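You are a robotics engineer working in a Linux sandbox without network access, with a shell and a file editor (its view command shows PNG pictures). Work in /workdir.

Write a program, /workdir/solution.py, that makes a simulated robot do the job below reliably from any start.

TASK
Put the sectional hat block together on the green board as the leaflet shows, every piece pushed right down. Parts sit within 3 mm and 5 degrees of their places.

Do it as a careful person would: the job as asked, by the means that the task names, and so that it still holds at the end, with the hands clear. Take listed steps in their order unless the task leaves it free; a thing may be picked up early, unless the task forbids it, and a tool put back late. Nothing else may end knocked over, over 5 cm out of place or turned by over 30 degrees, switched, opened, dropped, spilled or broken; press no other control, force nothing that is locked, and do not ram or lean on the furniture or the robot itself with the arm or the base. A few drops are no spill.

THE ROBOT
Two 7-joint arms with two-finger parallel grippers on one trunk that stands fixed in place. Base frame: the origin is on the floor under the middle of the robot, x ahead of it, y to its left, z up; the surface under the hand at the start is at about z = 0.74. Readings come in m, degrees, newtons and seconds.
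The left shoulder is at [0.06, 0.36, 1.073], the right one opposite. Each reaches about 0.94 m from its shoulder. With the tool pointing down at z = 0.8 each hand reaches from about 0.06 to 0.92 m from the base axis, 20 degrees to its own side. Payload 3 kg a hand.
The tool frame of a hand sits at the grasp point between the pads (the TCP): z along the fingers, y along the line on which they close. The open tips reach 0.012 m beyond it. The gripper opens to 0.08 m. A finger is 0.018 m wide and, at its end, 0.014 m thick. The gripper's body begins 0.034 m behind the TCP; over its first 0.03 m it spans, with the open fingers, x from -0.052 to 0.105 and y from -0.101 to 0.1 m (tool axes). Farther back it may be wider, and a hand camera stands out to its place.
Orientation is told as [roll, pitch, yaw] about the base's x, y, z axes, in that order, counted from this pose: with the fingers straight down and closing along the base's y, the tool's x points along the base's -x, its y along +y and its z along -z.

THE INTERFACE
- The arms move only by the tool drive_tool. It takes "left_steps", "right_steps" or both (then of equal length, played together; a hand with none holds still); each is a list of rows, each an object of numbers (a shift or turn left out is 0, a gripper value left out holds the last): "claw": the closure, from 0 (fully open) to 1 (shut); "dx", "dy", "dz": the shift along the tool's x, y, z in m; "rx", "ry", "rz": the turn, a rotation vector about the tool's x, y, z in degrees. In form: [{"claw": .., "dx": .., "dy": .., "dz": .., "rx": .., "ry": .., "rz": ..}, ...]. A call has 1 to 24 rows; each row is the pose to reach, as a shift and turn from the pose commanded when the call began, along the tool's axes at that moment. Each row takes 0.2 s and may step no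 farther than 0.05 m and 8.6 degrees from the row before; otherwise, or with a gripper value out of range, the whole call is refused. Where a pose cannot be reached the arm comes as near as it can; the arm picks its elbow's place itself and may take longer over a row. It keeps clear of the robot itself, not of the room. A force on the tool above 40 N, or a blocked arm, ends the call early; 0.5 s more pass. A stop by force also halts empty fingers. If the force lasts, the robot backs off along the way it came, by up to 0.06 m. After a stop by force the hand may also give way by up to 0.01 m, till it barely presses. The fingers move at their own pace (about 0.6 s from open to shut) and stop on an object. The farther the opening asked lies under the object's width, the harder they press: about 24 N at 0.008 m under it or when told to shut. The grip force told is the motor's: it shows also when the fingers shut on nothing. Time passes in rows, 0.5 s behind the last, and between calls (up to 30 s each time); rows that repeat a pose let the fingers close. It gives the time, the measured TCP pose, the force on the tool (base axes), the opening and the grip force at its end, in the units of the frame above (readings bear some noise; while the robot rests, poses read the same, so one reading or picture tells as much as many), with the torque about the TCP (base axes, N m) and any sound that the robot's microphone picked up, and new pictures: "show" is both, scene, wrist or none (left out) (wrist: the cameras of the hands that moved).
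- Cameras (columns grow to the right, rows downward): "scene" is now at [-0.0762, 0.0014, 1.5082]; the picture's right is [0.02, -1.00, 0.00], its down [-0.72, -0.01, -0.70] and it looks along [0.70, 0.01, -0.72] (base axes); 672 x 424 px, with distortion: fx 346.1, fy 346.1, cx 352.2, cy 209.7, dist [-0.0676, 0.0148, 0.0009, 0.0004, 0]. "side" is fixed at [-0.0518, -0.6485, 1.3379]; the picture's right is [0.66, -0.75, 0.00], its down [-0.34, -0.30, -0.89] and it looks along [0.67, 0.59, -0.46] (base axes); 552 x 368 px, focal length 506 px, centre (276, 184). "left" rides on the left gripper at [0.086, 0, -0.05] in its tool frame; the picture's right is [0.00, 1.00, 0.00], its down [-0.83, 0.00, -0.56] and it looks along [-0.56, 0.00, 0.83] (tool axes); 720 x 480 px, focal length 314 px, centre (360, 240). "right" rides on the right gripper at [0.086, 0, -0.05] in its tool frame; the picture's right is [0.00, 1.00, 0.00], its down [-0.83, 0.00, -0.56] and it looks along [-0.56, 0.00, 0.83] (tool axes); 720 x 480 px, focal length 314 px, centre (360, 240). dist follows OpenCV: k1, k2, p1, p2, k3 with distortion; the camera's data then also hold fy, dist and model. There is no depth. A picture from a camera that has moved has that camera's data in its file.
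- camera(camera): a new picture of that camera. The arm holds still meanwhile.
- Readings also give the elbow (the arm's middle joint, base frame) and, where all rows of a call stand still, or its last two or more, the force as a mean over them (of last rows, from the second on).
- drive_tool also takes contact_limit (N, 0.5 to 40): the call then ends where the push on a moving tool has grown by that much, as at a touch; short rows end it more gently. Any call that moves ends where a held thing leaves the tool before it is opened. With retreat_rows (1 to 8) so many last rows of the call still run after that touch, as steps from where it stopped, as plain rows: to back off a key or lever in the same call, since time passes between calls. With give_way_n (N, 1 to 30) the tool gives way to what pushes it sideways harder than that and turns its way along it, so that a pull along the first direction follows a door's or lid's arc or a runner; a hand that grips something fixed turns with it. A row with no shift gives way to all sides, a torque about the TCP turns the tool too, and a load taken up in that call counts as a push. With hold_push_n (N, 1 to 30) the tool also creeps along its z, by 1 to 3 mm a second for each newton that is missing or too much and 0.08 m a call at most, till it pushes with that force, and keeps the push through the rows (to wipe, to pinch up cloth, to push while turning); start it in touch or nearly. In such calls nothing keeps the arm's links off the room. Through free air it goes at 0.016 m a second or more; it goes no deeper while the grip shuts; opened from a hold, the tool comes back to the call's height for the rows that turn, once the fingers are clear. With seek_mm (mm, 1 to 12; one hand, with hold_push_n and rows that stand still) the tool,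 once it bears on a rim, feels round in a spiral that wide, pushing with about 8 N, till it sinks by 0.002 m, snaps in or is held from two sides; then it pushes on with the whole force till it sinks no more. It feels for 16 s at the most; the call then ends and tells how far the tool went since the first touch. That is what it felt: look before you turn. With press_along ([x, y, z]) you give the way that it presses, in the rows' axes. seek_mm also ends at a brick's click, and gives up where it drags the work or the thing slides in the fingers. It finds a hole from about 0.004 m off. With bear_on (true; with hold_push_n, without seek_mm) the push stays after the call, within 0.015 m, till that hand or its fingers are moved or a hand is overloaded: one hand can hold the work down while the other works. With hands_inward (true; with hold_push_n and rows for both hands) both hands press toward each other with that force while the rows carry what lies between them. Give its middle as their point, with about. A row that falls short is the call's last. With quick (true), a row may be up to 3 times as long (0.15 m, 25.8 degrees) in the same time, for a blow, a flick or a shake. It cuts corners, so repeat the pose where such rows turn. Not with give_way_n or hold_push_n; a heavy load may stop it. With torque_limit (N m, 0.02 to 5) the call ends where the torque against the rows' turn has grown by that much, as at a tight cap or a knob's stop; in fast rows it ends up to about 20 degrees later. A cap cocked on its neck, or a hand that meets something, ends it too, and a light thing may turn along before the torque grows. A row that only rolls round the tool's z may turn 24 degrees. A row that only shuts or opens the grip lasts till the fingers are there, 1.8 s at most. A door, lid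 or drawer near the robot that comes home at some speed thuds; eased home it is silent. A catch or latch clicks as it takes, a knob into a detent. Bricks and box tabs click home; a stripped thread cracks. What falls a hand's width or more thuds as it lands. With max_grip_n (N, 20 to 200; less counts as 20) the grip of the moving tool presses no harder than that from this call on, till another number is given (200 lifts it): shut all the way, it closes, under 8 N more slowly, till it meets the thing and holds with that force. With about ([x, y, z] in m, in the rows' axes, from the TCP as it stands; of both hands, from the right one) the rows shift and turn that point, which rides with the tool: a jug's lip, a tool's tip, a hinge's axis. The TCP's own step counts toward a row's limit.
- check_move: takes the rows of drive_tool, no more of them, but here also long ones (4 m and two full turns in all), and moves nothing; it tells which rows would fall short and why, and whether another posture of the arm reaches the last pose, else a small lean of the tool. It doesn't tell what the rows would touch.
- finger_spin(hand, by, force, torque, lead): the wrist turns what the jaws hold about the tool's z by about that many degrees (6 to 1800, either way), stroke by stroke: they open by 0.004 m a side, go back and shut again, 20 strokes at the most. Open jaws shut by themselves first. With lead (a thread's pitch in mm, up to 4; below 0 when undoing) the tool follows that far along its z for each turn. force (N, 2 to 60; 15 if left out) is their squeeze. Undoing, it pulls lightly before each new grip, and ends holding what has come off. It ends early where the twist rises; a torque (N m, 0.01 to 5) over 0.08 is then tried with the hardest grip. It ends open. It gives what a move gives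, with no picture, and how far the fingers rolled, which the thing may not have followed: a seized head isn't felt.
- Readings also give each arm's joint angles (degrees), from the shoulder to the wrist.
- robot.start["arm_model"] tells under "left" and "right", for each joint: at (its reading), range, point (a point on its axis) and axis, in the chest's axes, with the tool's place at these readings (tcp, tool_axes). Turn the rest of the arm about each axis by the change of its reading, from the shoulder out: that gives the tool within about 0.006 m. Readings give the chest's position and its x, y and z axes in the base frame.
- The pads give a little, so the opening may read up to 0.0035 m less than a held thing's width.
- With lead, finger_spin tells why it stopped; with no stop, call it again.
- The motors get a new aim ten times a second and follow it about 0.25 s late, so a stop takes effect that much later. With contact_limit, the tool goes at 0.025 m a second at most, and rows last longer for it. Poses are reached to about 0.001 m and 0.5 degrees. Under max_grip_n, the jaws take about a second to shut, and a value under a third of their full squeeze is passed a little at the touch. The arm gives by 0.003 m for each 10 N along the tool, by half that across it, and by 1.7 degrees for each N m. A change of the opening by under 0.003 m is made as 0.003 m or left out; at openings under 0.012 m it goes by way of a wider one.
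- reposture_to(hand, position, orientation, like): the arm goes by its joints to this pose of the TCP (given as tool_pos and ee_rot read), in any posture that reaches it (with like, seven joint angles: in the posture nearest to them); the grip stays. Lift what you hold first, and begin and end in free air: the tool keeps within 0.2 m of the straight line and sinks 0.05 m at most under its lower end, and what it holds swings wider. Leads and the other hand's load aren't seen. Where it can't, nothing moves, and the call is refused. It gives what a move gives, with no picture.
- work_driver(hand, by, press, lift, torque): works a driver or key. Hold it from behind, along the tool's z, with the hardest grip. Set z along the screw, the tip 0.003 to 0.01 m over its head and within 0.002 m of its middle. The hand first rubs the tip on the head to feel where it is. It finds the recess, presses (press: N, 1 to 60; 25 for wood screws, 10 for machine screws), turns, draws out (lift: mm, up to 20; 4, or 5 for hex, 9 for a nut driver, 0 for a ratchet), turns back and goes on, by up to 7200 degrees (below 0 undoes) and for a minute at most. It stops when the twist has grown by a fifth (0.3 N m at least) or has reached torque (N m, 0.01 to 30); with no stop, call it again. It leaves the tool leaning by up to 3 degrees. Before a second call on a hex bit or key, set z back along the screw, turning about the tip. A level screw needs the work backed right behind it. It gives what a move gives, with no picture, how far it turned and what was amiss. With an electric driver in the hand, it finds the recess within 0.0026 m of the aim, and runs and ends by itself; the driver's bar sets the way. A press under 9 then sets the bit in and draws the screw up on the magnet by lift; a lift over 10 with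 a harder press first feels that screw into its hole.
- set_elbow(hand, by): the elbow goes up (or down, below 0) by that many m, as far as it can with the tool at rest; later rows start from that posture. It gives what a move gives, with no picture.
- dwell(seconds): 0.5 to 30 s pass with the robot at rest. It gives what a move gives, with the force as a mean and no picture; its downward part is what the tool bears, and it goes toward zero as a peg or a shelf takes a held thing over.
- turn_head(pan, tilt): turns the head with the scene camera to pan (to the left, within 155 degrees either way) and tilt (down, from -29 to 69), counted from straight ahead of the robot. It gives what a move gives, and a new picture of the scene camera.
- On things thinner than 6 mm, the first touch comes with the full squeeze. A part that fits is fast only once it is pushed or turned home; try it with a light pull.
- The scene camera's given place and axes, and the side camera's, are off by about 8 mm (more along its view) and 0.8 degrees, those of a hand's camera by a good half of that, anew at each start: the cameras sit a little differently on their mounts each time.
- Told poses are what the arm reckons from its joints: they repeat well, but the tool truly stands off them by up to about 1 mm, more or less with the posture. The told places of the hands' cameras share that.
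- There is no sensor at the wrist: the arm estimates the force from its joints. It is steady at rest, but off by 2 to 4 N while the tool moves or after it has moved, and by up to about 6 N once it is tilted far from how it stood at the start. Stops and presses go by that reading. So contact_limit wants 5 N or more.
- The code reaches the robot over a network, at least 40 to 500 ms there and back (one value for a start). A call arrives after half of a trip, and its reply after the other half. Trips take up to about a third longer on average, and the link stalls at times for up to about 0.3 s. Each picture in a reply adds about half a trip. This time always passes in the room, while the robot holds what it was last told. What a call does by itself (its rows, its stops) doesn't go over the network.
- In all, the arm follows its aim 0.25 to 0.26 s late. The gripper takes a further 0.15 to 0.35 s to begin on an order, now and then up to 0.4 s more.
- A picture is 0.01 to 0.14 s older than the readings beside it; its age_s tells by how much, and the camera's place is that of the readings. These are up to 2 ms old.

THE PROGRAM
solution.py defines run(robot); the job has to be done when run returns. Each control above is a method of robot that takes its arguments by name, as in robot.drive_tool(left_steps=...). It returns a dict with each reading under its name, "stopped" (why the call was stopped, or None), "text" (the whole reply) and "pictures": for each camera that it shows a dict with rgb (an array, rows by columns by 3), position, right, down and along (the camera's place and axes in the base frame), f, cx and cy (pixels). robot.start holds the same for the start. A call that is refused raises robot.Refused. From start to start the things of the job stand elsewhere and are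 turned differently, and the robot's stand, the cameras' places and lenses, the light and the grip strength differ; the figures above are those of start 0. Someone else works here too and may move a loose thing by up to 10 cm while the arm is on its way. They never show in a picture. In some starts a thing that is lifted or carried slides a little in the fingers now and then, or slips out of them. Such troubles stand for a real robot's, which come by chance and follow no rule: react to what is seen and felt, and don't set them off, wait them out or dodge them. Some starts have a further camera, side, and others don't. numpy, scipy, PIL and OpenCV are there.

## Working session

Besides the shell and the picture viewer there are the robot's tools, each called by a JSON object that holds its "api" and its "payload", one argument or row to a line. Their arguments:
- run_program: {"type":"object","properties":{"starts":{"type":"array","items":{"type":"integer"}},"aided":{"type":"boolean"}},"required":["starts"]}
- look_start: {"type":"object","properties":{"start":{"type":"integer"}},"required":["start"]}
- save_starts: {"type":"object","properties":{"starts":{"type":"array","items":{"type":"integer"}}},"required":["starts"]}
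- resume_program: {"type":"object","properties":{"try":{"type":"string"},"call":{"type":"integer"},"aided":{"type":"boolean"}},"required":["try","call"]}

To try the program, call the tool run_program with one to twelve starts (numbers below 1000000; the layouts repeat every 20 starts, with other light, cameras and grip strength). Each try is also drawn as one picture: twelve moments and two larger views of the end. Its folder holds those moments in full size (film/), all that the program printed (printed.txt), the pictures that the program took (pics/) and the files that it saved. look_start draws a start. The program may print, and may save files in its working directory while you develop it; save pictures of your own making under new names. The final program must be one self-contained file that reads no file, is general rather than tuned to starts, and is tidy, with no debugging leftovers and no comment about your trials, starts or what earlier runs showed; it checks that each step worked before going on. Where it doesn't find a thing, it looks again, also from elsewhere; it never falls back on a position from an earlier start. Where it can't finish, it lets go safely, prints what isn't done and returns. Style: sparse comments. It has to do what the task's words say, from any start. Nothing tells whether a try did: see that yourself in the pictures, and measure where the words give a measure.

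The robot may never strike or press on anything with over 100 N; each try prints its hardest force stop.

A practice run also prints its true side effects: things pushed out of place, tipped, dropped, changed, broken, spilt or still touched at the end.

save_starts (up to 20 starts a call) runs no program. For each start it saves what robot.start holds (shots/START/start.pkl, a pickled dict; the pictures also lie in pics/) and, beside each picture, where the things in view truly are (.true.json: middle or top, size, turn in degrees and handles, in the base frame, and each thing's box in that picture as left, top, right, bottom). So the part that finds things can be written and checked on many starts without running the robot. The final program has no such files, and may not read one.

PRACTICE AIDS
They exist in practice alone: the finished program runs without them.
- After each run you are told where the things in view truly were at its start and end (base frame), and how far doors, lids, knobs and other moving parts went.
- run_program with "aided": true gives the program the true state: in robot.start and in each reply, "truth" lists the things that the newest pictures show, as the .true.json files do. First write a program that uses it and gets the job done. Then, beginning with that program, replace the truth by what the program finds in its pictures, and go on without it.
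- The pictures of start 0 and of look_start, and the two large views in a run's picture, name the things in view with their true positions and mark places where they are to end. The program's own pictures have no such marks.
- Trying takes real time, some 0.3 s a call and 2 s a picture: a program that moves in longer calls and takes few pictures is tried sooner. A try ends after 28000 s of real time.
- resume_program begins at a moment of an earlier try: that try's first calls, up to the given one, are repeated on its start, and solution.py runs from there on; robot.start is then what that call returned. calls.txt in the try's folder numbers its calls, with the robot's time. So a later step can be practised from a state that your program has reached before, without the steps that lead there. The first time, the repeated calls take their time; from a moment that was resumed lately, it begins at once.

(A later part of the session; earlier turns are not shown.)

{"api": "run_program", "payload": {
  "starts": [15,35,12,9,19,2,5,6]
}}

```text
start 15: the program ran to its end; ended at 1678 s after 710 calls; force stops 0; side effects: none; picture: runs/071_start15/film.png
truly, at the start (base frame, m): long brim piece middle [0.733, 0.213, 0.752], turned -2.0 degrees; short brim piece middle [0.74, 0.3, 0.752], turned 90.0 degrees; crown end piece middle [0.639, -0.178, 0.777], turned -111.0 degrees; crown side piece middle [0.789, -0.176, 0.777], turned -71.0 degrees; sizing slip middle [0.715, -0.402, 0.782], turned -67.0 degrees; long brim piece middle [0.74, 0.38, 0.752], turned 0.0 degrees; short brim piece middle [0.637, 0.478, 0.752], turned 81.0 degrees; crown end piece middle [0.64, -0.287, 0.777], turned -91.0 degrees; crown side piece middle [0.825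, -0.355, 0.777], turned -90.0 degrees; sizing slip middle [0.729, -0.435, 0.782], turned -67.0 degrees; crown wedge middle [0.757, -0.287, 0.777], turned -73.0 degrees; leaflet middle [0.991, 0.217, 0.873], turned -93.0 degrees; slip holder middle [0.722, -0.418, 0.751], turned -67.0 degrees
truly, at the end (base frame, m): long brim piece middle [0.656, 0.02, 0.77], turned 90.0 degrees; short brim piece middle [0.742, -0.077, 0.77], turned -90.0 degrees; crown end piece middle [0.742, -0.04, 0.795], turned -90.0 degrees; crown side piece middle [0.695, 0.02, 0.795], turned 90.0 degrees; sizing slip middle [0.74, -0.006, 0.795], turned -90.0 degrees; long brim piece middle [0.828, 0.02, 0.77], turned -90.0 degrees; short brim piece middle [0.743, 0.117, 0.77], turned 90.0 degrees; crown end piece middle [0.742, 0.079, 0.795], turned 90.0 degrees; crown side piece middle [0.789, 0.02, 0.795], turned -90.0 degrees; sizing slip middle [0.741, 0.046, 0.795], turned 90.0 degrees; crown wedge middle [0.743, 0.02, 0.795], turned 90.0 degrees; yellow felt flower middle [0.655, 0.58, 0.746], turned -67.0 degrees; red felt flower middle [0.655, 0.665, 0.746], turned -90.0 degrees
truly, parts that move: iron heat dial turns from 0 (shut) to 270 (open) degrees: 0 at the start, 0 to 0 on the way, 0 at the end
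Looking again: the long brim piece slipped out of the fingers.
Looking again: the long brim piece slipped out of the fingers.
Looking again: the crown end piece slipped out of the fingers.
Looking again: the crown side piece slipped out of the fingers.
Looking again: the sizing slip slipped out of the fingers.
The hat block is together.

start 35: the program ran to its end; ended at 1312 s after 581 calls; force stops 0; side effects: none; picture: runs/071_start35/film.png
truly, at the start (base frame, m): long brim piece middle [0.733, 0.213, 0.752], turned -2.0 degrees; short brim piece middle [0.74, 0.3, 0.752], turned 90.0 degrees; crown end piece middle [0.639, -0.178, 0.777], turned -111.0 degrees; crown side piece middle [0.789, -0.177, 0.777], turned -71.0 degrees; sizing slip middle [0.715, -0.402, 0.782], turned -67.0 degrees; long brim piece middle [0.74, 0.38, 0.752], turned 0.0 degrees; short brim piece middle [0.637, 0.478, 0.752], turned 81.0 degrees; crown end piece middle [0.64, -0.287, 0.777], turned -91.0 degrees; crown side piece middle [0.825, -0.355, 0.777], turned -90.0 degrees; sizing slip middle [0.729, -0.435, 0.782], turned -67.0 degrees; crown wedge middle [0.757, -0.287, 0.777], turned -73.0 degrees
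truly, at the end (base frame, m): long brim piece middle [0.656, 0.02, 0.77], turned 90.0 degrees; short brim piece middle [0.742, -0.077, 0.77], turned -90.0 degrees; crown end piece middle [0.742, -0.04, 0.795], turned -90.0 degrees; crown side piece middle [0.695, 0.02, 0.795], turned 90.0 degrees; sizing slip middle [0.743, 0.046, 0.795], turned 90.0 degrees; long brim piece middle [0.828, 0.02, 0.77], turned -90.0 degrees; short brim piece middle [0.742, 0.117, 0.77], turned 90.0 degrees; crown end piece middle [0.742, 0.079, 0.795], turned 90.0 degrees; crown side piece middle [0.789, 0.02, 0.795], turned -90.0 degrees; sizing slip middle [0.744, -0.006, 0.795], turned -90.0 degrees; crown wedge middle [0.743, 0.02, 0.795], turned 90.0 degrees; yellow felt flower middle [0.655, 0.58, 0.746], turned -67.0 degrees; red felt flower middle [0.655, 0.665, 0.746], turned -90.0 degrees
truly, parts that move: iron heat dial turns from 0 (shut) to 270 (open) degrees: 0 at the start, 0 to 0 on the way, 0 at the end
Looking again: the crown end piece slipped out of the fingers.
Looking again: the crown end piece slipped out of the fingers.
Looking again: the sizing slip slipped out of the fingers.
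The hat block is together.

start 12: the program ran to its end; ended at 1310 s after 641 calls; force stops 0; side effects: none; picture: runs/071_start12/film.png
truly, at the start (base frame, m): long brim piece middle [0.727, 0.216, 0.752], turned 0.0 degrees; short brim piece middle [0.69, 0.3, 0.752], turned 90.0 degrees; crown end piece middle [0.616, -0.178, 0.777], turned -98.0 degrees; crown side piece middle [0.766, -0.197, 0.777], turned -120.0 degrees; sizing slip middle [0.622, -0.356, 0.782], turned -73.0 degrees; long brim piece middle [0.675, 0.386, 0.752], turned -4.0 degrees; short brim piece middle [0.731, 0.49, 0.752], turned 94.0 degrees; crown end piece middle [0.587, -0.281, 0.777], turned -92.0 degrees; crown side piece middle [0.759, -0.332, 0.777], turned -64.0 degrees; sizing slip middle [0.632, -0.391, 0.782], turned -73.0 degrees; crown wedge middle [0.774, -0.417, 0.777], turned 118.0 degrees; slip holder middle [0.627, -0.373, 0.751], turned -73.0 degrees
truly, at the end (base frame, m): long brim piece middle [0.606, 0.02, 0.77], turned 90.0 degrees; short brim piece middle [0.692, 0.117, 0.77], turned 90.0 degrees; crown end piece middle [0.692, -0.039, 0.795], turned -90.0 degrees; crown side piece middle [0.739, 0.019, 0.795], turned -90.0 degrees; sizing slip middle [0.69, -0.007, 0.795], turned -90.0 degrees; long brim piece middle [0.777, 0.019, 0.77], turned -90.0 degrees; short brim piece middle [0.692, -0.078, 0.77], turned -90.0 degrees; crown end piece middle [0.692, 0.079, 0.795], turned 90.0 degrees; crown side piece middle [0.645, 0.019, 0.795], turned 90.0 degrees; sizing slip middle [0.693, 0.046, 0.795], turned 90.0 degrees; crown wedge middle [0.692, 0.019, 0.795], turned -90.0 degrees; yellow felt flower middle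 [0.605, 0.58, 0.746], turned -67.0 degrees; slip holder middle [0.627, -0.373, 0.751], turned -73.0 degrees; red felt flower middle [0.605, 0.665, 0.746], turned -90.0 degrees; blue felt flower middle [0.69, 0.58, 0.746], turned -21.0 degrees
truly, parts that move: iron heat dial turns from 0 (shut) to 270 (open) degrees: 0 at the start, 0 to 0 on the way, 0 at the end
Looking again: the crown end piece slipped out of the fingers.
Looking again: the left hand did not get through: out of reach.
Looking again: the crown side piece slipped out of the fingers.
Looking again: the crown side piece is no longer in its place.
Looking again: the sizing slip slipped out of the fingers.
Looking again: the fingers did not close on the sizing slip.
The hat block is together.

start 9: the program ran to its end; ended at 1358 s after 598 calls; force stops 0; side effects: none; picture: runs/071_start9/film.png
truly, at the start (base frame, m): long brim piece middle [0.657, 0.263, 0.752], turned 174.0 degrees; short brim piece middle [0.69, 0.35, 0.752], turned 90.0 degrees; crown end piece middle [0.643, -0.126, 0.777], turned -94.0 degrees; crown side piece middle [0.762, -0.12, 0.777], turned -80.0 degrees; sizing slip middle [0.655, -0.362, 0.782], turned -66.0 degrees; long brim piece middle [0.69, 0.43, 0.752], turned 0.0 degrees; short brim piece middle [0.635, 0.523, 0.752], turned 96.0 degrees; crown end piece middle [0.615, -0.236, 0.777], turned -77.0 degrees; crown side piece middle [0.761, -0.286, 0.777], turned -92.0 degrees; sizing slip middle [0.669, -0.394, 0.782], turned -66.0 degrees; crown wedge middle [0.749, -0.207, 0.777], turned 24.0 degrees; slip holder middle [0.662, -0.378, 0.751], turned -66.0 degrees; leaflet middle [0.938, 0.269, 0.873], turned -86.0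 degrees
truly, at the end (base frame, m): long brim piece middle [0.606, 0.07, 0.77], turned 90.0 degrees; short brim piece middle [0.692, 0.167, 0.77], turned 90.0 degrees; crown end piece middle [0.692, 0.129, 0.795], turned 90.0 degrees; crown side piece middle [0.645, 0.069, 0.795], turned 90.0 degrees; sizing slip middle [0.69, 0.043, 0.795], turned -90.0 degrees; long brim piece middle [0.778, 0.07, 0.77], turned -90.0 degrees; short brim piece middle [0.692, -0.027, 0.77], turned -90.0 degrees; crown end piece middle [0.692, 0.011, 0.795], turned -90.0 degrees; crown side piece middle [0.739, 0.069, 0.795], turned -90.0 degrees; sizing slip middle [0.693, 0.097, 0.795], turned 90.0 degrees; crown wedge middle [0.692, 0.069, 0.795], turned -90.0 degrees; yellow felt flower middle [0.605, 0.63, 0.746], turned -67.0 degrees; slip holder middle [0.662, -0.378, 0.751], turned -66.0 degrees; red felt flower middle [0.605, 0.715, 0.746], turned -90.0 degrees
truly, parts that move: iron heat dial turns from 0 (shut) to 270 (open) degrees: 0 at the start, 0 to 0 on the way, 0 at the end
Looking again: the short brim piece slipped out of the fingers.
Looking again: the right hand did not get through: stopped in row 7 (right hand): the force on the tool changed by as much as was asked; the commanded pose now lies on the row's line, as far along as the tool got.
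Looking again: the crown end piece slipped out of the fingers.
Looking again: the sizing slip slipped out of the fingers.
The hat block is together.

start 19: the program ran to its end; ended at 1012 s after 510 calls; force stops 0; side effects: none; picture: runs/071_start19/film.png
truly, at the start (base frame, m): long brim piece middle [0.698, 0.113, 0.752], turned -1.0 degrees; short brim piece middle [0.69, 0.2, 0.752], turned 90.0 degrees; crown end piece middle [0.52, -0.275, 0.777], turned -103.0 degrees; crown side piece middle [0.694, -0.338, 0.777], turned -96.0 degrees; sizing slip middle [0.615, -0.468, 0.782], turned -82.0 degrees; long brim piece middle [0.69, 0.28, 0.752], turned 0.0 degrees; short brim piece middle [0.592, 0.382, 0.752], turned 103.0 degrees; crown end piece middle [0.571, -0.384, 0.777], turned -100.0 degrees; crown side piece middle [0.665, -0.576, 0.777], turned -76.0 degrees; sizing slip middle [0.62, -0.504, 0.782], turned -82.0 degrees; crown wedge middle [0.792, -0.325, 0.777], turned 93.0 degrees; slip holder middle [0.618, -0.486, 0.751], turned -82.0 degrees
truly, at the end (base frame, m): long brim piece middle [0.606, -0.08, 0.77], turned 90.0 degrees; short brim piece middle [0.692, 0.017, 0.77], turned 90.0 degrees; crown end piece middle [0.691, -0.139, 0.795], turned -90.0 degrees; crown side piece middle [0.645, -0.079, 0.795], turned 90.0 degrees; sizing slip middle [0.694, -0.106, 0.795], turned -90.0 degrees; long brim piece middle [0.778, -0.08, 0.77], turned -90.0 degrees; short brim piece middle [0.692, -0.177, 0.77], turned -90.0 degrees; crown end piece middle [0.692, -0.021, 0.795], turned 90.0 degrees; crown side piece middle [0.739, -0.079, 0.795], turned -90.0 degrees; sizing slip middle [0.691,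 -0.053, 0.795], turned 90.0 degrees; crown wedge middle [0.692, -0.08, 0.795], turned -90.0 degrees; yellow felt flower middle [0.605, 0.48, 0.746], turned -67.0 degrees; slip holder middle [0.618, -0.486, 0.751], turned -82.0 degrees; red felt flower middle [0.605, 0.565, 0.746], turned -90.0 degrees; blue felt flower middle [0.69, 0.48, 0.746], turned -21.0 degrees; pink felt flower middle [0.69, 0.565, 0.746], turned -44.0 degrees
Looking again: the crown end piece slipped out of the fingers.
Looking again: the sizing slip slipped out of the fingers.
The hat block is together.

start 2: the program ran to its end; ended at 1293 s after 613 calls; force stops 2, the hardest at 40 N; side effects: none; picture: runs/071_start2/film.png
truly, at the start (base frame, m): long brim piece middle [0.632, 0.058, 0.752], turned 0.0 degrees; short brim piece middle [0.685, 0.138, 0.752], turned 90.0 degrees; crown end piece middle [0.559, -0.337, 0.777], turned -91.0 degrees; crown side piece middle [0.695, -0.323, 0.777], turned -86.0 degrees; sizing slip middle [0.594, -0.535, 0.782], turned -111.0 degrees; long brim piece middle [0.643, 0.232, 0.752], turned 2.0 degrees; short brim piece middle [0.613, 0.324, 0.752], turned 84.0 degrees; crown end piece middle [0.584, -0.433, 0.777], turned -77.0 degrees; crown side piece middle [0.717, -0.595, 0.777], turned -153.0 degrees; sizing slip middle [0.582, -0.569, 0.782], turned -111.0 degrees; crown wedge middle [0.702, -0.425, 0.777], turned -100.0 degrees; leaflet middle [0.883, 0.085, 0.873], turned -90.0 degrees
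truly, at the end (base frame, m): long brim piece middle [0.728, -0.13, 0.77], turned -90.0 degrees; short brim piece middle [0.641, -0.033, 0.77], turned 90.0 degrees; crown end piece middle [0.643, -0.189, 0.795], turned -90.0 degrees; crown side piece middle [0.689, -0.13, 0.795], turned -90.0 degrees; sizing slip middle [0.64, -0.156, 0.795], turned -90.0 degrees; long brim piece middle [0.556, -0.13, 0.77], turned 90.0 degrees; short brim piece middle [0.642, -0.227, 0.77], turned -91.0 degrees; crown end piece middle [0.642, -0.07, 0.795], turned 90.0 degrees; crown side piece middle [0.595, -0.13, 0.795], turned 90.0 degrees; sizing slip middle [0.643, -0.104, 0.795], turned 90.0 degrees; crown wedge middle [0.642, -0.13, 0.795], turned -90.0 degrees; red felt flower middle [0.555, 0.515, 0.746], turned -90.0 degrees; yellow felt flower middle [0.555, 0.43, 0.746], turned -67.0 degrees; slip holder middle [0.588, -0.552, 0.751], turned -111.0 degrees; pink felt flower middle [0.64, 0.515, 0.746], turned -44.0 degrees; blue felt flower middle [0.64, 0.43, 0.746], turned -21.0 degrees
Looking again: the long brim piece slipped out of the fingers.
Looking again: the long brim piece is no longer in its place.
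Looking again: the left hand did not get through: stopped in row 14 (left hand): the force on the tool passed its limit at 40 N (the readings are from after the stop); the commanded pose is now the measured one.
Looking again: the crown end piece slipped out of the fingers.
Looking again: the crown wedge slipped out of the fingers.
Looking again: the sizing slip slipped out of the fingers.
The hat block is together.

start 5: the program ran to its end; ended at 1350 s after 656 calls; force stops 1, the hardest at 40 N; side effects: none; picture: runs/071_start5/film.png
truly, at the start (base frame, m): long brim piece middle [0.612, 0.115, 0.752], turned 0.0 degrees; short brim piece middle [0.59, 0.2, 0.752], turned 90.0 degrees; crown end piece middle [0.523, -0.281, 0.777], turned -105.0 degrees; crown side piece middle [0.681, -0.281, 0.777], turned -89.0 degrees; sizing slip middle [0.528, -0.509, 0.782], turned -104.0 degrees; long brim piece middle [0.59, 0.28, 0.752], turned 0.0 degrees; short brim piece middle [0.518, 0.371, 0.752], turned 90.0 degrees; crown end piece middle [0.54, -0.395, 0.777], turned -87.0 degrees; crown side piece middle [0.677, -0.476, 0.777], turned -76.0 degrees; sizing slip middle [0.52, -0.544, 0.782], turned -104.0 degrees; crown wedge middle [0.672, -0.378, 0.777], turned -178.0 degrees; slip holder middle [0.524, -0.526, 0.751], turned -104.0 degrees; leaflet middle [0.831, 0.107, 0.873], turned -89.0 degrees; leaflet middle [0.826, -0.37, 0.873], turned 90.0 degrees
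truly, at the end (base frame, m): long brim piece middle [0.506, -0.08, 0.77], turned 90.0 degrees; short brim piece middle [0.592, -0.177, 0.77], turned -90.0 degrees; crown end piece middle [0.593, -0.021, 0.795], turned 90.0 degrees; crown side piece middle [0.545, -0.08, 0.795], turned 90.0 degrees; sizing slip middle [0.59, -0.106, 0.795], turned -90.0 degrees; long brim piece middle [0.678, -0.08, 0.77], turned -90.0 degrees; short brim piece middle [0.593, 0.017, 0.77], turned 90.0 degrees; crown end piece middle [0.593, -0.139, 0.795], turned -90.0 degrees; crown side piece middle [0.639, -0.08, 0.795], turned -90.0 degrees; sizing slip middle [0.594, -0.054, 0.795], turned 90.0 degrees; crown wedge middle [0.593, -0.08, 0.795], turned -90.0 degrees; yellow felt flower middle [0.505, 0.48, 0.746], turned -67.0 degrees; slip holder middle [0.524, -0.526, 0.751], turned -104.0 degrees; red felt flower middle [0.505, 0.565, 0.746], turned -90.0 degrees; blue felt flower middle [0.59, 0.48, 0.746], turned -21.0 degrees; pink felt flower middle [0.59, 0.565, 0.746], turned -44.0 degrees
Looking again: the short brim piece slipped out of the fingers.
Looking again: the crown end piece slipped out of the fingers.
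Looking again: the crown end piece slipped out of the fingers.
Looking again: the right hand did not get through: stopped in row 17 (right hand): the force on the tool passed its limit at 40 N (the readings are from after the stop); the commanded pose is now the measured one.
Looking again: the crown end piece is no longer in its place.
Looking again: the crown side piece slipped out of the fingers.
Looking again: the sizing slip slipped out of the fingers.
The hat block is together.

start 6: the program ran to its end; ended at 1231 s after 601 calls; force stops 0; side effects: none; picture: runs/071_start6/film.png
truly, at the start (base frame, m): long brim piece middle [0.64, 0.27, 0.752], turned 0.0 degrees; short brim piece middle [0.64, 0.35, 0.752], turned 90.0 degrees; crown end piece middle [0.61, -0.143, 0.777], turned -94.0 degrees; crown side piece middle [0.732, -0.151, 0.777], turned -39.0 degrees; sizing slip middle [0.566, -0.324, 0.782], turned -95.0 degrees; long brim piece middle [0.651, 0.465, 0.752], turned 10.0 degrees; short brim piece middle [0.449, 0.44, 0.752], turned -94.0 degrees; crown end piece middle [0.5, -0.237, 0.777], turned -77.0 degrees; crown side piece middle [0.642, -0.263, 0.777], turned -100.0 degrees; sizing slip middle [0.563, -0.359, 0.782], turned -95.0 degrees; crown wedge middle [0.618, -0.427, 0.777], turned -172.0 degrees; slip holder middle [0.565, -0.342, 0.751], turned -95.0 degrees; leaflet middle [0.881, 0.278, 0.873], turned -86.0 degrees; leaflet middle [0.876, -0.22, 0.873], turned 90.0 degrees
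truly, at the end (base frame, m): long brim piece middle [0.727, 0.07, 0.77], turned -90.0 degrees; short brim piece middle [0.642, -0.027, 0.77], turned -90.0 degrees; crown end piece middle [0.642, 0.13, 0.795], turned 90.0 degrees; crown side piece middle [0.595, 0.07, 0.795], turned 90.0 degrees; sizing slip middle [0.643, 0.096, 0.795], turned 90.0 degrees; long brim piece middle [0.556, 0.07, 0.77], turned 90.0 degrees; short brim piece middle [0.643, 0.167, 0.77], turned 90.0 degrees; crown end piece middle [0.642, 0.011, 0.795], turned -90.0 degrees; crown side piece middle [0.689, 0.07, 0.795], turned -90.0 degrees; sizing slip middle [0.64, 0.044, 0.795], turned -90.0 degrees; crown wedge middle [0.642, 0.07, 0.796], turned 90.0 degrees; slip holder middle [0.565, -0.342, 0.751], turned -95.0 degrees; yellow felt flower middle [0.555, 0.63, 0.746], turned -67.0 degrees; red felt flower middle [0.555, 0.715, 0.746], turned -90.0 degrees; blue felt flower middle [0.64, 0.63, 0.746], turned -21.0 degrees
truly, parts that move: iron heat dial turns from 0 (shut) to 270 (open) degrees: 0 at the start, 0 to 0 on the way, 0 at the end
Looking again: the long brim piece is no longer in its place.
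Looking again: the crown end piece slipped out of the fingers.
Looking again: the crown side piece slipped out of the fingers.
Looking again: the crown wedge slipped out of the fingers.
Looking again: the sizing slip slipped out of the fingers.
The hat block is together.
```

```bash
cd /workdir && ls && diff -r src src_v12 | head -80; cat g.sh; cat strip.py
```

```text
aid.py
build.sh
cal0.pkl
dbg.py
dev.py
e1.py
e10.py
e11.py
e12.py
e13.py
e14.py
e15.py
e2.py
e3.py
e4.py
e5.py
e6.py
e7.py
e8.py
e9.py
ed.py
exp1.py
exp2.py
final_v1.py
final_v2.py
final_v3.py
final_v4.py
final_v5.py
final_v6.py
g.sh
inj2.py
inject.py
joints.txt
log.txt
mk188.py
mkres.py
mkroll.py
mont.py
old
picmap.py
pics
res.py
runs
shots
show.py
solution.py
src
src_v1
src_v10
src_v11
src_v12
src_v2
src_v3
src_v4
src_v5
src_v6
src_v7
src_v8
src_v9
start0
strip.py
t19.py
t20.py
t21.py
t30.py
t31.py
t32.py
t33.py
t34.py
t40.py
t41.py
t42.py
t43.py
t50.py
t51.py
t52.py
t53.py
t54.py
t55.py
t56.py
t57.py
t58.py
t60.py
t61.py
t62.py
t63.py
t70.py
t71.py
t72.py
t73.py
t74.py
t75.py
t76.py
t80.py
t81.py
t82.py
t83.py
t_board.py
t_p2.py
t_plan.py
tmp
diff -r src/g_plan.py src_v12/g_plan.py
247,249c247
<         cost = MEETING_COSTS + self.relief.fall_risk(poses, self.shape)
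<         # A hand whose camera faces the robot ends up twisted, which matters less for the one that leaves empty.
<         cost += 8 * ((poses @ tools[1])[:, 0, 0] > 0.7)
---
>         cost = MEETING_COSTS.copy()
259c257
< MEETING_GRID = box_corners((0.42, 0.47, 0.52), (0.87, 0.92), range(-45, 46, 15))
---
> MEETING_GRID = box_corners((0.42, 0.48), (0.87, 0.92), range(-45, 46, 15))
#!/bin/bash
# g.sh RUN [start] : condensed logs
for d in runs/$(printf %03d $1)_start${2:-*}; do echo "=== $d"; awk '/TROUBLE|INJECT|== drag/{t=1} /TROUBLE|INJECT|SLID|failed|forget|cpu|push|== drag|touch -?[0-9]|hand over|AIR|seat None/{print;next} /found/{if(t)print}' $d/log.txt | grep -v -E "go failed|text:" | sed -e 's/ piece//; s/out of the fingers//; s/crown //' | cut -c1-${W:-170}; grep -A12 Traceback $d/printed.txt 2>/dev/null | tail -8; done
# strip.py : src -> solution.py without any debugging call
import ast,glob,re,builtins
s=''.join(open(f).read() for f in sorted(glob.glob('/workdir/src/*.py')))
drop=set()
for n in ast.walk(ast.parse(s)):
    if isinstance(n,ast.Expr) and isinstance(n.value,ast.Call):
        f=n.value.func;name=f.id if isinstance(f,ast.Name) else getattr(f,'attr','')
        if name in('log','found','check_held','check_seated','describe'): drop|=set(range(n.lineno-1,n.end_lineno))
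s='\n'.join(l for i,l in enumerate(s.split('\n')) if i not in drop)
s=re.sub(r'\n{4,}','\n\n\n',s)
s=re.sub(r'(?<=[^\n])\n\n(?=(class|def) )','\n\n\n',s)
s=s.replace('degrees.\n\n\ndef','degrees.\n\ndef')
t=ast.parse(s);open('/workdir/solution.py','w').write(s)
names=[n for n in ast.walk(t) if isinstance(n,ast.Name)]
loads={n.id for n in names if isinstance(n.ctx,ast.Load)};stores={n.id for n in names if isinstance(n.ctx,ast.Store)}
defs={n.name for n in ast.walk(t) if isinstance(n,(ast.FunctionDef,ast.ClassDef))}
args={n.arg for n in ast.walk(t) if isinstance(n,ast.arg)}|{n.name for n in ast.walk(t) if isinstance(n,ast.ExceptHandler)}
imps={(a.asname or a.name) for n in ast.walk(t) if isinstance(n,(ast.Import,ast.ImportFrom)) for a in n.names}
attrs={n.attr for n in ast.walk(t) if isinstance(n,ast.Attribute) and isinstance(n.ctx,ast.Load)}
print('undefined',loads-stores-defs-args-imps-set(dir(builtins)))
print('unused',{n for n in (stores|defs|imps)-loads-attrs if n not in('_','run','__init__')},{n.attr for n in ast.walk(t) if isinstance(n,ast.Attribute) and isinstance(n.ctx,ast.Store)}-attrs)
for f in ast.walk(t):
    if isinstance(f,ast.FunctionDef):
        N=[n for n in ast.walk(f) if isinstance(n,ast.Name)]
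        u=({n.id for n in N if isinstance(n.ctx,ast.Store)}|{a.arg for a in f.args.args})-{n.id for n in N if isinstance(n.ctx,ast.Load)}-{'_','self'}
        if u: print('unused in',f.name,u)
print(len(s.split('\n')),'lines; longest',max(map(len,s.split('\n'))))
```

```bash
cd /workdir; ls -d runs/* 2>/dev/null | tail -20
```

```text
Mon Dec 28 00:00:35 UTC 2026 run031: final_v1.py 10/10 unaided starts 100-109
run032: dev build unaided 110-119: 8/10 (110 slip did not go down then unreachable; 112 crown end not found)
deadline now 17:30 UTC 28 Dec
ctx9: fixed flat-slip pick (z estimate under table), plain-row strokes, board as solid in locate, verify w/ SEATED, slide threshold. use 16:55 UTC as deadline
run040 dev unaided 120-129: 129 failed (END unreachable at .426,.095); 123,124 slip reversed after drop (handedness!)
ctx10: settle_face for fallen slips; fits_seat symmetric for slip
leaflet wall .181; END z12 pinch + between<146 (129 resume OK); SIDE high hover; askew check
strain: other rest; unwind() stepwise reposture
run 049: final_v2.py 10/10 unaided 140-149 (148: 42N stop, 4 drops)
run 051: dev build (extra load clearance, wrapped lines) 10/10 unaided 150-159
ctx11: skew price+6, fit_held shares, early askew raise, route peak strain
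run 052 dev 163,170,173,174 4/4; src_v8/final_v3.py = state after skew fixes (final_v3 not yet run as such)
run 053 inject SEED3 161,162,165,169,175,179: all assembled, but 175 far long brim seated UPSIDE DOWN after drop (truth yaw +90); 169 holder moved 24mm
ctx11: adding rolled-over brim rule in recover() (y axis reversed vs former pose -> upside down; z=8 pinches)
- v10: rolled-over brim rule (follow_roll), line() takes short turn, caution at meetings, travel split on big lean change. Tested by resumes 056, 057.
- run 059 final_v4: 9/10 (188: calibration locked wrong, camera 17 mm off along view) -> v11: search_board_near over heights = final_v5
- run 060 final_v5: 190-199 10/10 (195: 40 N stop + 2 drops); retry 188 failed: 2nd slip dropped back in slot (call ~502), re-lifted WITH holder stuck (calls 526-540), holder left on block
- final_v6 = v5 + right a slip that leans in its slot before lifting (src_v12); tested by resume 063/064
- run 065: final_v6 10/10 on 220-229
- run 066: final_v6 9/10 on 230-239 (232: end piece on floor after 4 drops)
runs/066_start232
runs/066_start233
runs/066_start234
runs/066_start235
runs/066_start236
runs/066_start237
runs/066_start238
runs/066_start239
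runs/067_start232
runs/068_start232
runs/069_start12
runs/070_start12
runs/071_start12
runs/071_start15
runs/071_start19
runs/071_start2
runs/071_start35
runs/071_start5
runs/071_start6
runs/071_start9
```

```bash
cd /workdir && cp final_v6.py solution.py && cp -r src src_v13 && W=170 ./g.sh 71 2; W=170 ./g.sh 71 5
```

```text
=== runs/071_start2
[64] INJECT long brim (410.4 -59.7 760.1) yaw 164.1 tilt -0.0 0.0
[67] TROUBLE the long brim slipped  
[81]   found long brim (427.0 -34.6 739.7) yaw 156.9 tilt 0.0 -0.0 0.89 none
[87] TROUBLE the long brim is no longer in its place 
[101]   found long brim (410.1 -98.2 739.7) yaw 153.4 tilt -0.0 -0.0 0.89 none
[164] TROUBLE the left hand did not get through: stopped in row 14 (left hand): the force on the tool passed its limit at 40 N (the readings are from after the stop); the
[208]   found short brim (456.7 223.4 739.5) yaw 85.9 tilt 0.0 -0.0 0.68 none
[275] INJECT end (620.4 -217.4 813.8) yaw -90.0 tilt 0.0 -0.0
[278] TROUBLE the end slipped  
[301]   found end (606.2 -243.3 781.6) yaw -90.1 tilt 0.9 -0.8 0.66 none
[375] == side seat None right cost 6.3 G [-7, 0, 60] ax 1 tool [117, -16, -8] skew 0  from (717.4 -595.1 740.1) yaw -63.2 tilt -0.0 -0.0
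[436] TROUBLE the wedge slipped  
[447]   found wedge (675.6 -425.0 739.4) yaw -0.2 tilt 0.0 -0.0 0.77 none
[477]   touch 0.5 F [0.1, -1.5, 0.4] open 0.0 t 1023
[495] INJECT sizing slip (639.4 -161.9 864.8) yaw -90.0 tilt 0.0 -0.0
[498] TROUBLE the sizing slip slipped  
[508]   found sizing slip (506.6 -252.1 760.3) yaw -111.3 tilt 21.9 -73.0 0.8 none
[512] == sizing slip seat 90 left cost 48.2 G [10, 0, 37] ax 2 tool [-6, 12, -18] skew 0 AIR (445.1 34.4 823.1) yaw 100.0 tilt -9.4 -45.3 from (506.2 -252.2 761.1) yaw -1
[531]   hand over 10.4 gap 6.0 [15. 43. 12.]
[554]   held [-0.3, 0.0, -0.4, 0.6, -2.5, 0.1] 0.68 [0.8, 0.0, -2.3, 0.8, -4.0, 0.2] 0.8 SLID
[613] cpu 334.930595475 seated 11
=== runs/071_start5
[141] TROUBLE the short brim slipped  
[154]   found short brim (399.4 168.4 739.6) yaw 81.3 tilt -0.0 -0.0 0.69 none
[170]   held [0.7, -0.1, 0.4, 0.1, 2.0, 1.0] 0.64 [1.7, -0.1, 0.6, 0.2, 2.1, 1.7] 0.73 SLID
[195] INJECT end (398.2 -54.2 814.0) yaw 78.6 tilt 0.0 -0.0
[198] TROUBLE the end slipped  
[209]   found end (395.2 -75.5 739.7) yaw 68.9 tilt 0.0 0.0 0.84 none
[225] TROUBLE the end slipped  
[238]   found end (399.7 -131.5 740.1) yaw 140.5 tilt 0.0 -0.0 0.86 none
[253]   held [-0.4, -0.1, 0.0, -0.3, 0.2, -0.3] 0.26 [-0.5, -0.2, 23.6, -1.5, 0.3, 0.1] 0.8 SLID
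[284] TROUBLE the right hand did not get through: stopped in row 17 (right hand): the force on the tool passed its limit at 40 N (the readings are from after the stop); t
[286]   held [0.2, -0.1, -0.0, 0.0, -0.1, -0.0] 0.02 [10.7, 0.2, 18.9, -0.3, 0.1, 4.6] 0.93 SLID
[303]   found end (370.9 -79.8 740.1) yaw 0.3 tilt -0.0 0.0 0.88 none
[309] TROUBLE the end is no longer in its place 
[331]   found end (377.7 -16.7 740.2) yaw -3.4 tilt -0.0 0.0 0.91 none
[356] == side seat None right cost 5.1 G [1, 0, 52] ax 1 tool [14, 0, 0] skew 0  from (675.3 -476.4 739.8) yaw 14.2 tilt 0.0 0.0
[370] INJECT side (436.5 -313.8 760.0) yaw 3.1 tilt 0.0 0.1
[373] TROUBLE the side slipped  
[385]   found side (454.4 -314.5 739.9) yaw -25.2 tilt -0.0 -0.0 0.89 none
[410] == side seat None right cost 5.1 G [1, 0, 52] ax 1 tool [1, 0, 0] skew 0  from (679.2 -280.6 740.1) yaw 1.2 tilt 0.0 0.0
[424]   held [-0.1, 0.0, 0.1, -0.0, -0.2, 0.0] 0.04 [-15.8, 0.1, 20.2, -0.1, -0.1, 0.1] 0.97 SLID
[448]   held [-0.2, -0.3, 0.2, 0.5, -1.1, -0.3] 0.07 [-3.4, 0.5, 20.3, -0.1, 0.3, 2.8] 0.72 SLID
[461] == wedge seat None right cost 9.3 G [0, 0, 57] ax 0 tool [2, 0, 0] skew 0  from (671.3 -378.2 739.7) yaw 91.7 tilt -0.0 -0.0
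[522] INJECT sizing slip (569.0 -145.1 864.8) yaw -90.0 tilt -0.0 -0.0
[525] TROUBLE the sizing slip slipped  
[549]   found sizing slip (464.8 -261.6 753.4) yaw -140.7 tilt -13.4 -83.8 0.72 none
[555] == sizing slip seat 90 right cost 47.7 G [10, 0, 37] ax 2 tool [121, 10, 0] skew 0 AIR (395.1 -34.4 823.1) yaw -100.0 tilt 9.4 -45.3 from (464.5 -261.5 753.9) yaw -
[569]   hand over 10.3 gap 6.3 [-15. -44.  12.]
[656] cpu 245.675543196 seated 11
```

```bash
cd /workdir && grep -n -E "^\[(1[4-9][0-9]|20[0-9])\]" runs/071_start2/log.txt | cut -c1-330 | head -40; echo; sed -n 160,175p runs/071_start2/calls.txt | cut -c1-250
```

```text
47:[140]   held [0.1, -0.1, 0.1, 0.2, 0.1, 0.0] 0.77 [0.1, -0.2, 0.1, 0.2, 0.1, 0.1] 0.77 
48:[140]   board [0.2, -1.3, 0.4, -0.0, 0.0, 0.1] 0.83
49:[142]   down early 6.2 [-0.9, 0.4, 5.9, 0.1, -0.0, -0.3] F [-0.3, 1.1, -0.2] open 39.7 t 304
50:[148]   press 0.2 F [-3.4, 1.4, 3.7] open 0.0 t 315
51:[151]   inspect [-0.5, -1.3, 0.0, -0.0, -0.0, 0.3] 0.77
52:[151] == short brim piece seat 90 left cost 0.0 G [12, 0, 16] ax 0 tool [-5, 0, 0] skew 0  from (612.2 324.0 740.0) yaw 84.9 tilt 0.0 -0.0
53:[154]   pre [-0.1, -0.9, -0.1, 0.0, -0.0, -0.1] 0.75
54:[156]   pre [-0.2, -1.2, -0.4, 0.0, -0.0, 0.1] 0.77
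55:[161]   shut [-1.3, -0.2, -0.1, 0.1, 0.2, 0.5] 0.75 0.0413
56:[163]    stop: stopped in row 14 (left hand): the force on the tool passed its limit at 40 N (the readings are from after the stop); the commanded pose is now the me
57:[164] TROUBLE the left hand did not get through: stopped in row 14 (left hand): the force on the tool passed its limit at 40 N (the readings are from after the stop); the commanded pose is now the measured one 
58:[167]   held [-0.0, -0.0, 0.0, 0.0, 0.0, -0.0] 0.0 [-9.2, -0.0, -2.0, 0.0, 0.9, -0.0] 0.0 
59:[177]    short: right hand out of reach, approached as far as the arm can: row 1
60:[184]    short: right hand out of reach, approached as far as the arm can: row 1
61:[208]   found short brim piece (456.7 223.4 739.5) yaw 85.9 tilt 0.0 -0.0 0.68 none
62:[208] == short brim piece seat 90 left cost 0.0 G [12, 0, 16] ax 0 tool [-180, 0, 0] skew 0  from (685.4 138.6 740.0) yaw 90.5 tilt 0.0 0.0

160 334.2 s drive_tool
161 334.2 s camera
162 335.7 s drive_tool
163 338.9 s drive_tool
164 341.0 s dwell
165 345.9 s drive_tool
166 348.0 s dwell
167 348.1 s camera
168 352.1 s drive_tool
169 354.2 s dwell
170 355.8 s drive_tool
171 357.9 s dwell
172 359.3 s drive_tool
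173 360.9 s drive_tool
174 363.9 s drive_tool
175 366.9 s drive_tool
```

```bash
cd /workdir && grep -n -E "^\[(2[3-9][0-9]|30[0-9])\]" runs/071_start5/log.txt | cut -c1-330 | head -40; echo; sed -n 278,290p runs/071_start5/calls.txt | cut -c1-250
```

```text
79:[238]   found crown end piece (399.7 -131.5 740.1) yaw 140.5 tilt 0.0 -0.0 0.86 none
80:[238] == crown end piece seat -90 left cost 0.2 G [0, 0, 52] ax 0 tool [-129, 0, 0] skew 0  from (399.7 -131.5 740.1) yaw 140.5 tilt 0.0 -0.0
81:[242]   pre [-0.6, -0.4, 0.2, -0.0, -0.0, -0.3] 0.93
82:[244]   pre [-0.6, -0.3, 0.4, -0.0, -0.0, -0.2] 0.95
83:[249]   shut [0.3, 0.1, -0.4, -0.1, -0.0, -0.0] 0.88 0.058
84:[253]   held [-0.4, -0.1, 0.0, -0.3, 0.2, -0.3] 0.26 [-0.5, -0.2, 23.6, -1.5, 0.3, 0.1] 0.8 SLID
85:[253]   board [0.8, 0.3, -0.2, -0.0, 0.0, 0.1] 0.45
86:[255]   held [-0.0, -0.0, -0.0, -0.0, 0.1, -0.1] 0.8 [-0.0, -0.0, -0.0, -0.0, 0.1, -0.1] 0.8 
87:[255]   board [1.0, 0.2, -0.2, -0.0, 0.0, 0.0] 0.47
88:[257]   down early 0.0 [0.7, 0.2, 0.6, -0.1, 0.0, 0.0] F [-2.6, -0.1, 3.9] open 56.3 t 555
89:[263]   press 0.5 F [-4.7, 1.8, 8.2] open 0.0 t 565
90:[266]   inspect [0.3, 0.5, 0.1, -0.0, -0.0, -0.6] 0.68
91:[266] == crown end piece seat 90 right cost 0.2 G [0, 0, 52] ax 0 tool [-15, 0, 0] skew 0  from (521.7 -281.2 740.1) yaw -105.3 tilt -0.0 -0.0
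92:[269]    short: left hand out of reach, approached as far as the arm can: row 1
93:[273]   pre [0.1, 0.2, 0.2, -0.0, -0.0, 0.1] 0.91
94:[275]   pre [0.2, 0.5, 0.2, -0.0, -0.0, 0.1] 0.86
95:[280]   shut [0.0, -0.0, -0.1, -0.2, 0.1, -0.0] 0.88 0.058
96:[283]    stop: stopped in row 17 (right hand): the force on the tool passed its limit at 40 N (the readings are from after the stop); the commanded pose is now the m
97:[284]    short: right hand out of reach, approached as far as the arm can: row 1
98:[284] TROUBLE the right hand did not get through: stopped in row 17 (right hand): the force on the tool passed its limit at 40 N (the readings are from after the stop); the commanded pose is now the measured one 
99:[286]   held [0.2, -0.1, -0.0, 0.0, -0.1, -0.0] 0.02 [10.7, 0.2, 18.9, -0.3, 0.1, 4.6] 0.93 SLID
100:[288]   held [0.0, -0.0, 0.0, -0.0, 0.0, 0.0] 0.95 [0.0, -0.0, 0.0, -0.0, 0.0, 0.0] 0.95 
101:[300]    short: right hand out of reach, approached as far as the arm can: row 1
102:[303]   found crown end piece (370.9 -79.8 740.1) yaw 0.3 tilt -0.0 0.0 0.88 none
103:[303] == crown end piece seat 90 left cost 0.2 G [0, 0, 52] ax 0 tool [-90, 0, 0] skew 0  from (370.9 -79.8 740.1) yaw 0.3 tilt -0.0 0.0
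104:[307]   pre [0.5, -0.4, 0.2, 0.0, -0.0, -0.2] 0.93
105:[309]   pre [0.5, -0.4, 0.2, 0.0, -0.0, -0.2] 0.02
106:[309] TROUBLE the crown end piece is no longer in its place 

278 589.4 s drive_tool
279 591.3 s drive_tool
280 591.5 s camera
281 593.2 s drive_tool
282 597.2 s drive_tool
283 601.3 s drive_tool
284 602.6 s set_elbow
285 605.8 s drive_tool
286 606.0 s camera
287 607.3 s drive_tool
288 607.5 s camera
289 608.8 s drive_tool
290 610.5 s drive_tool
```

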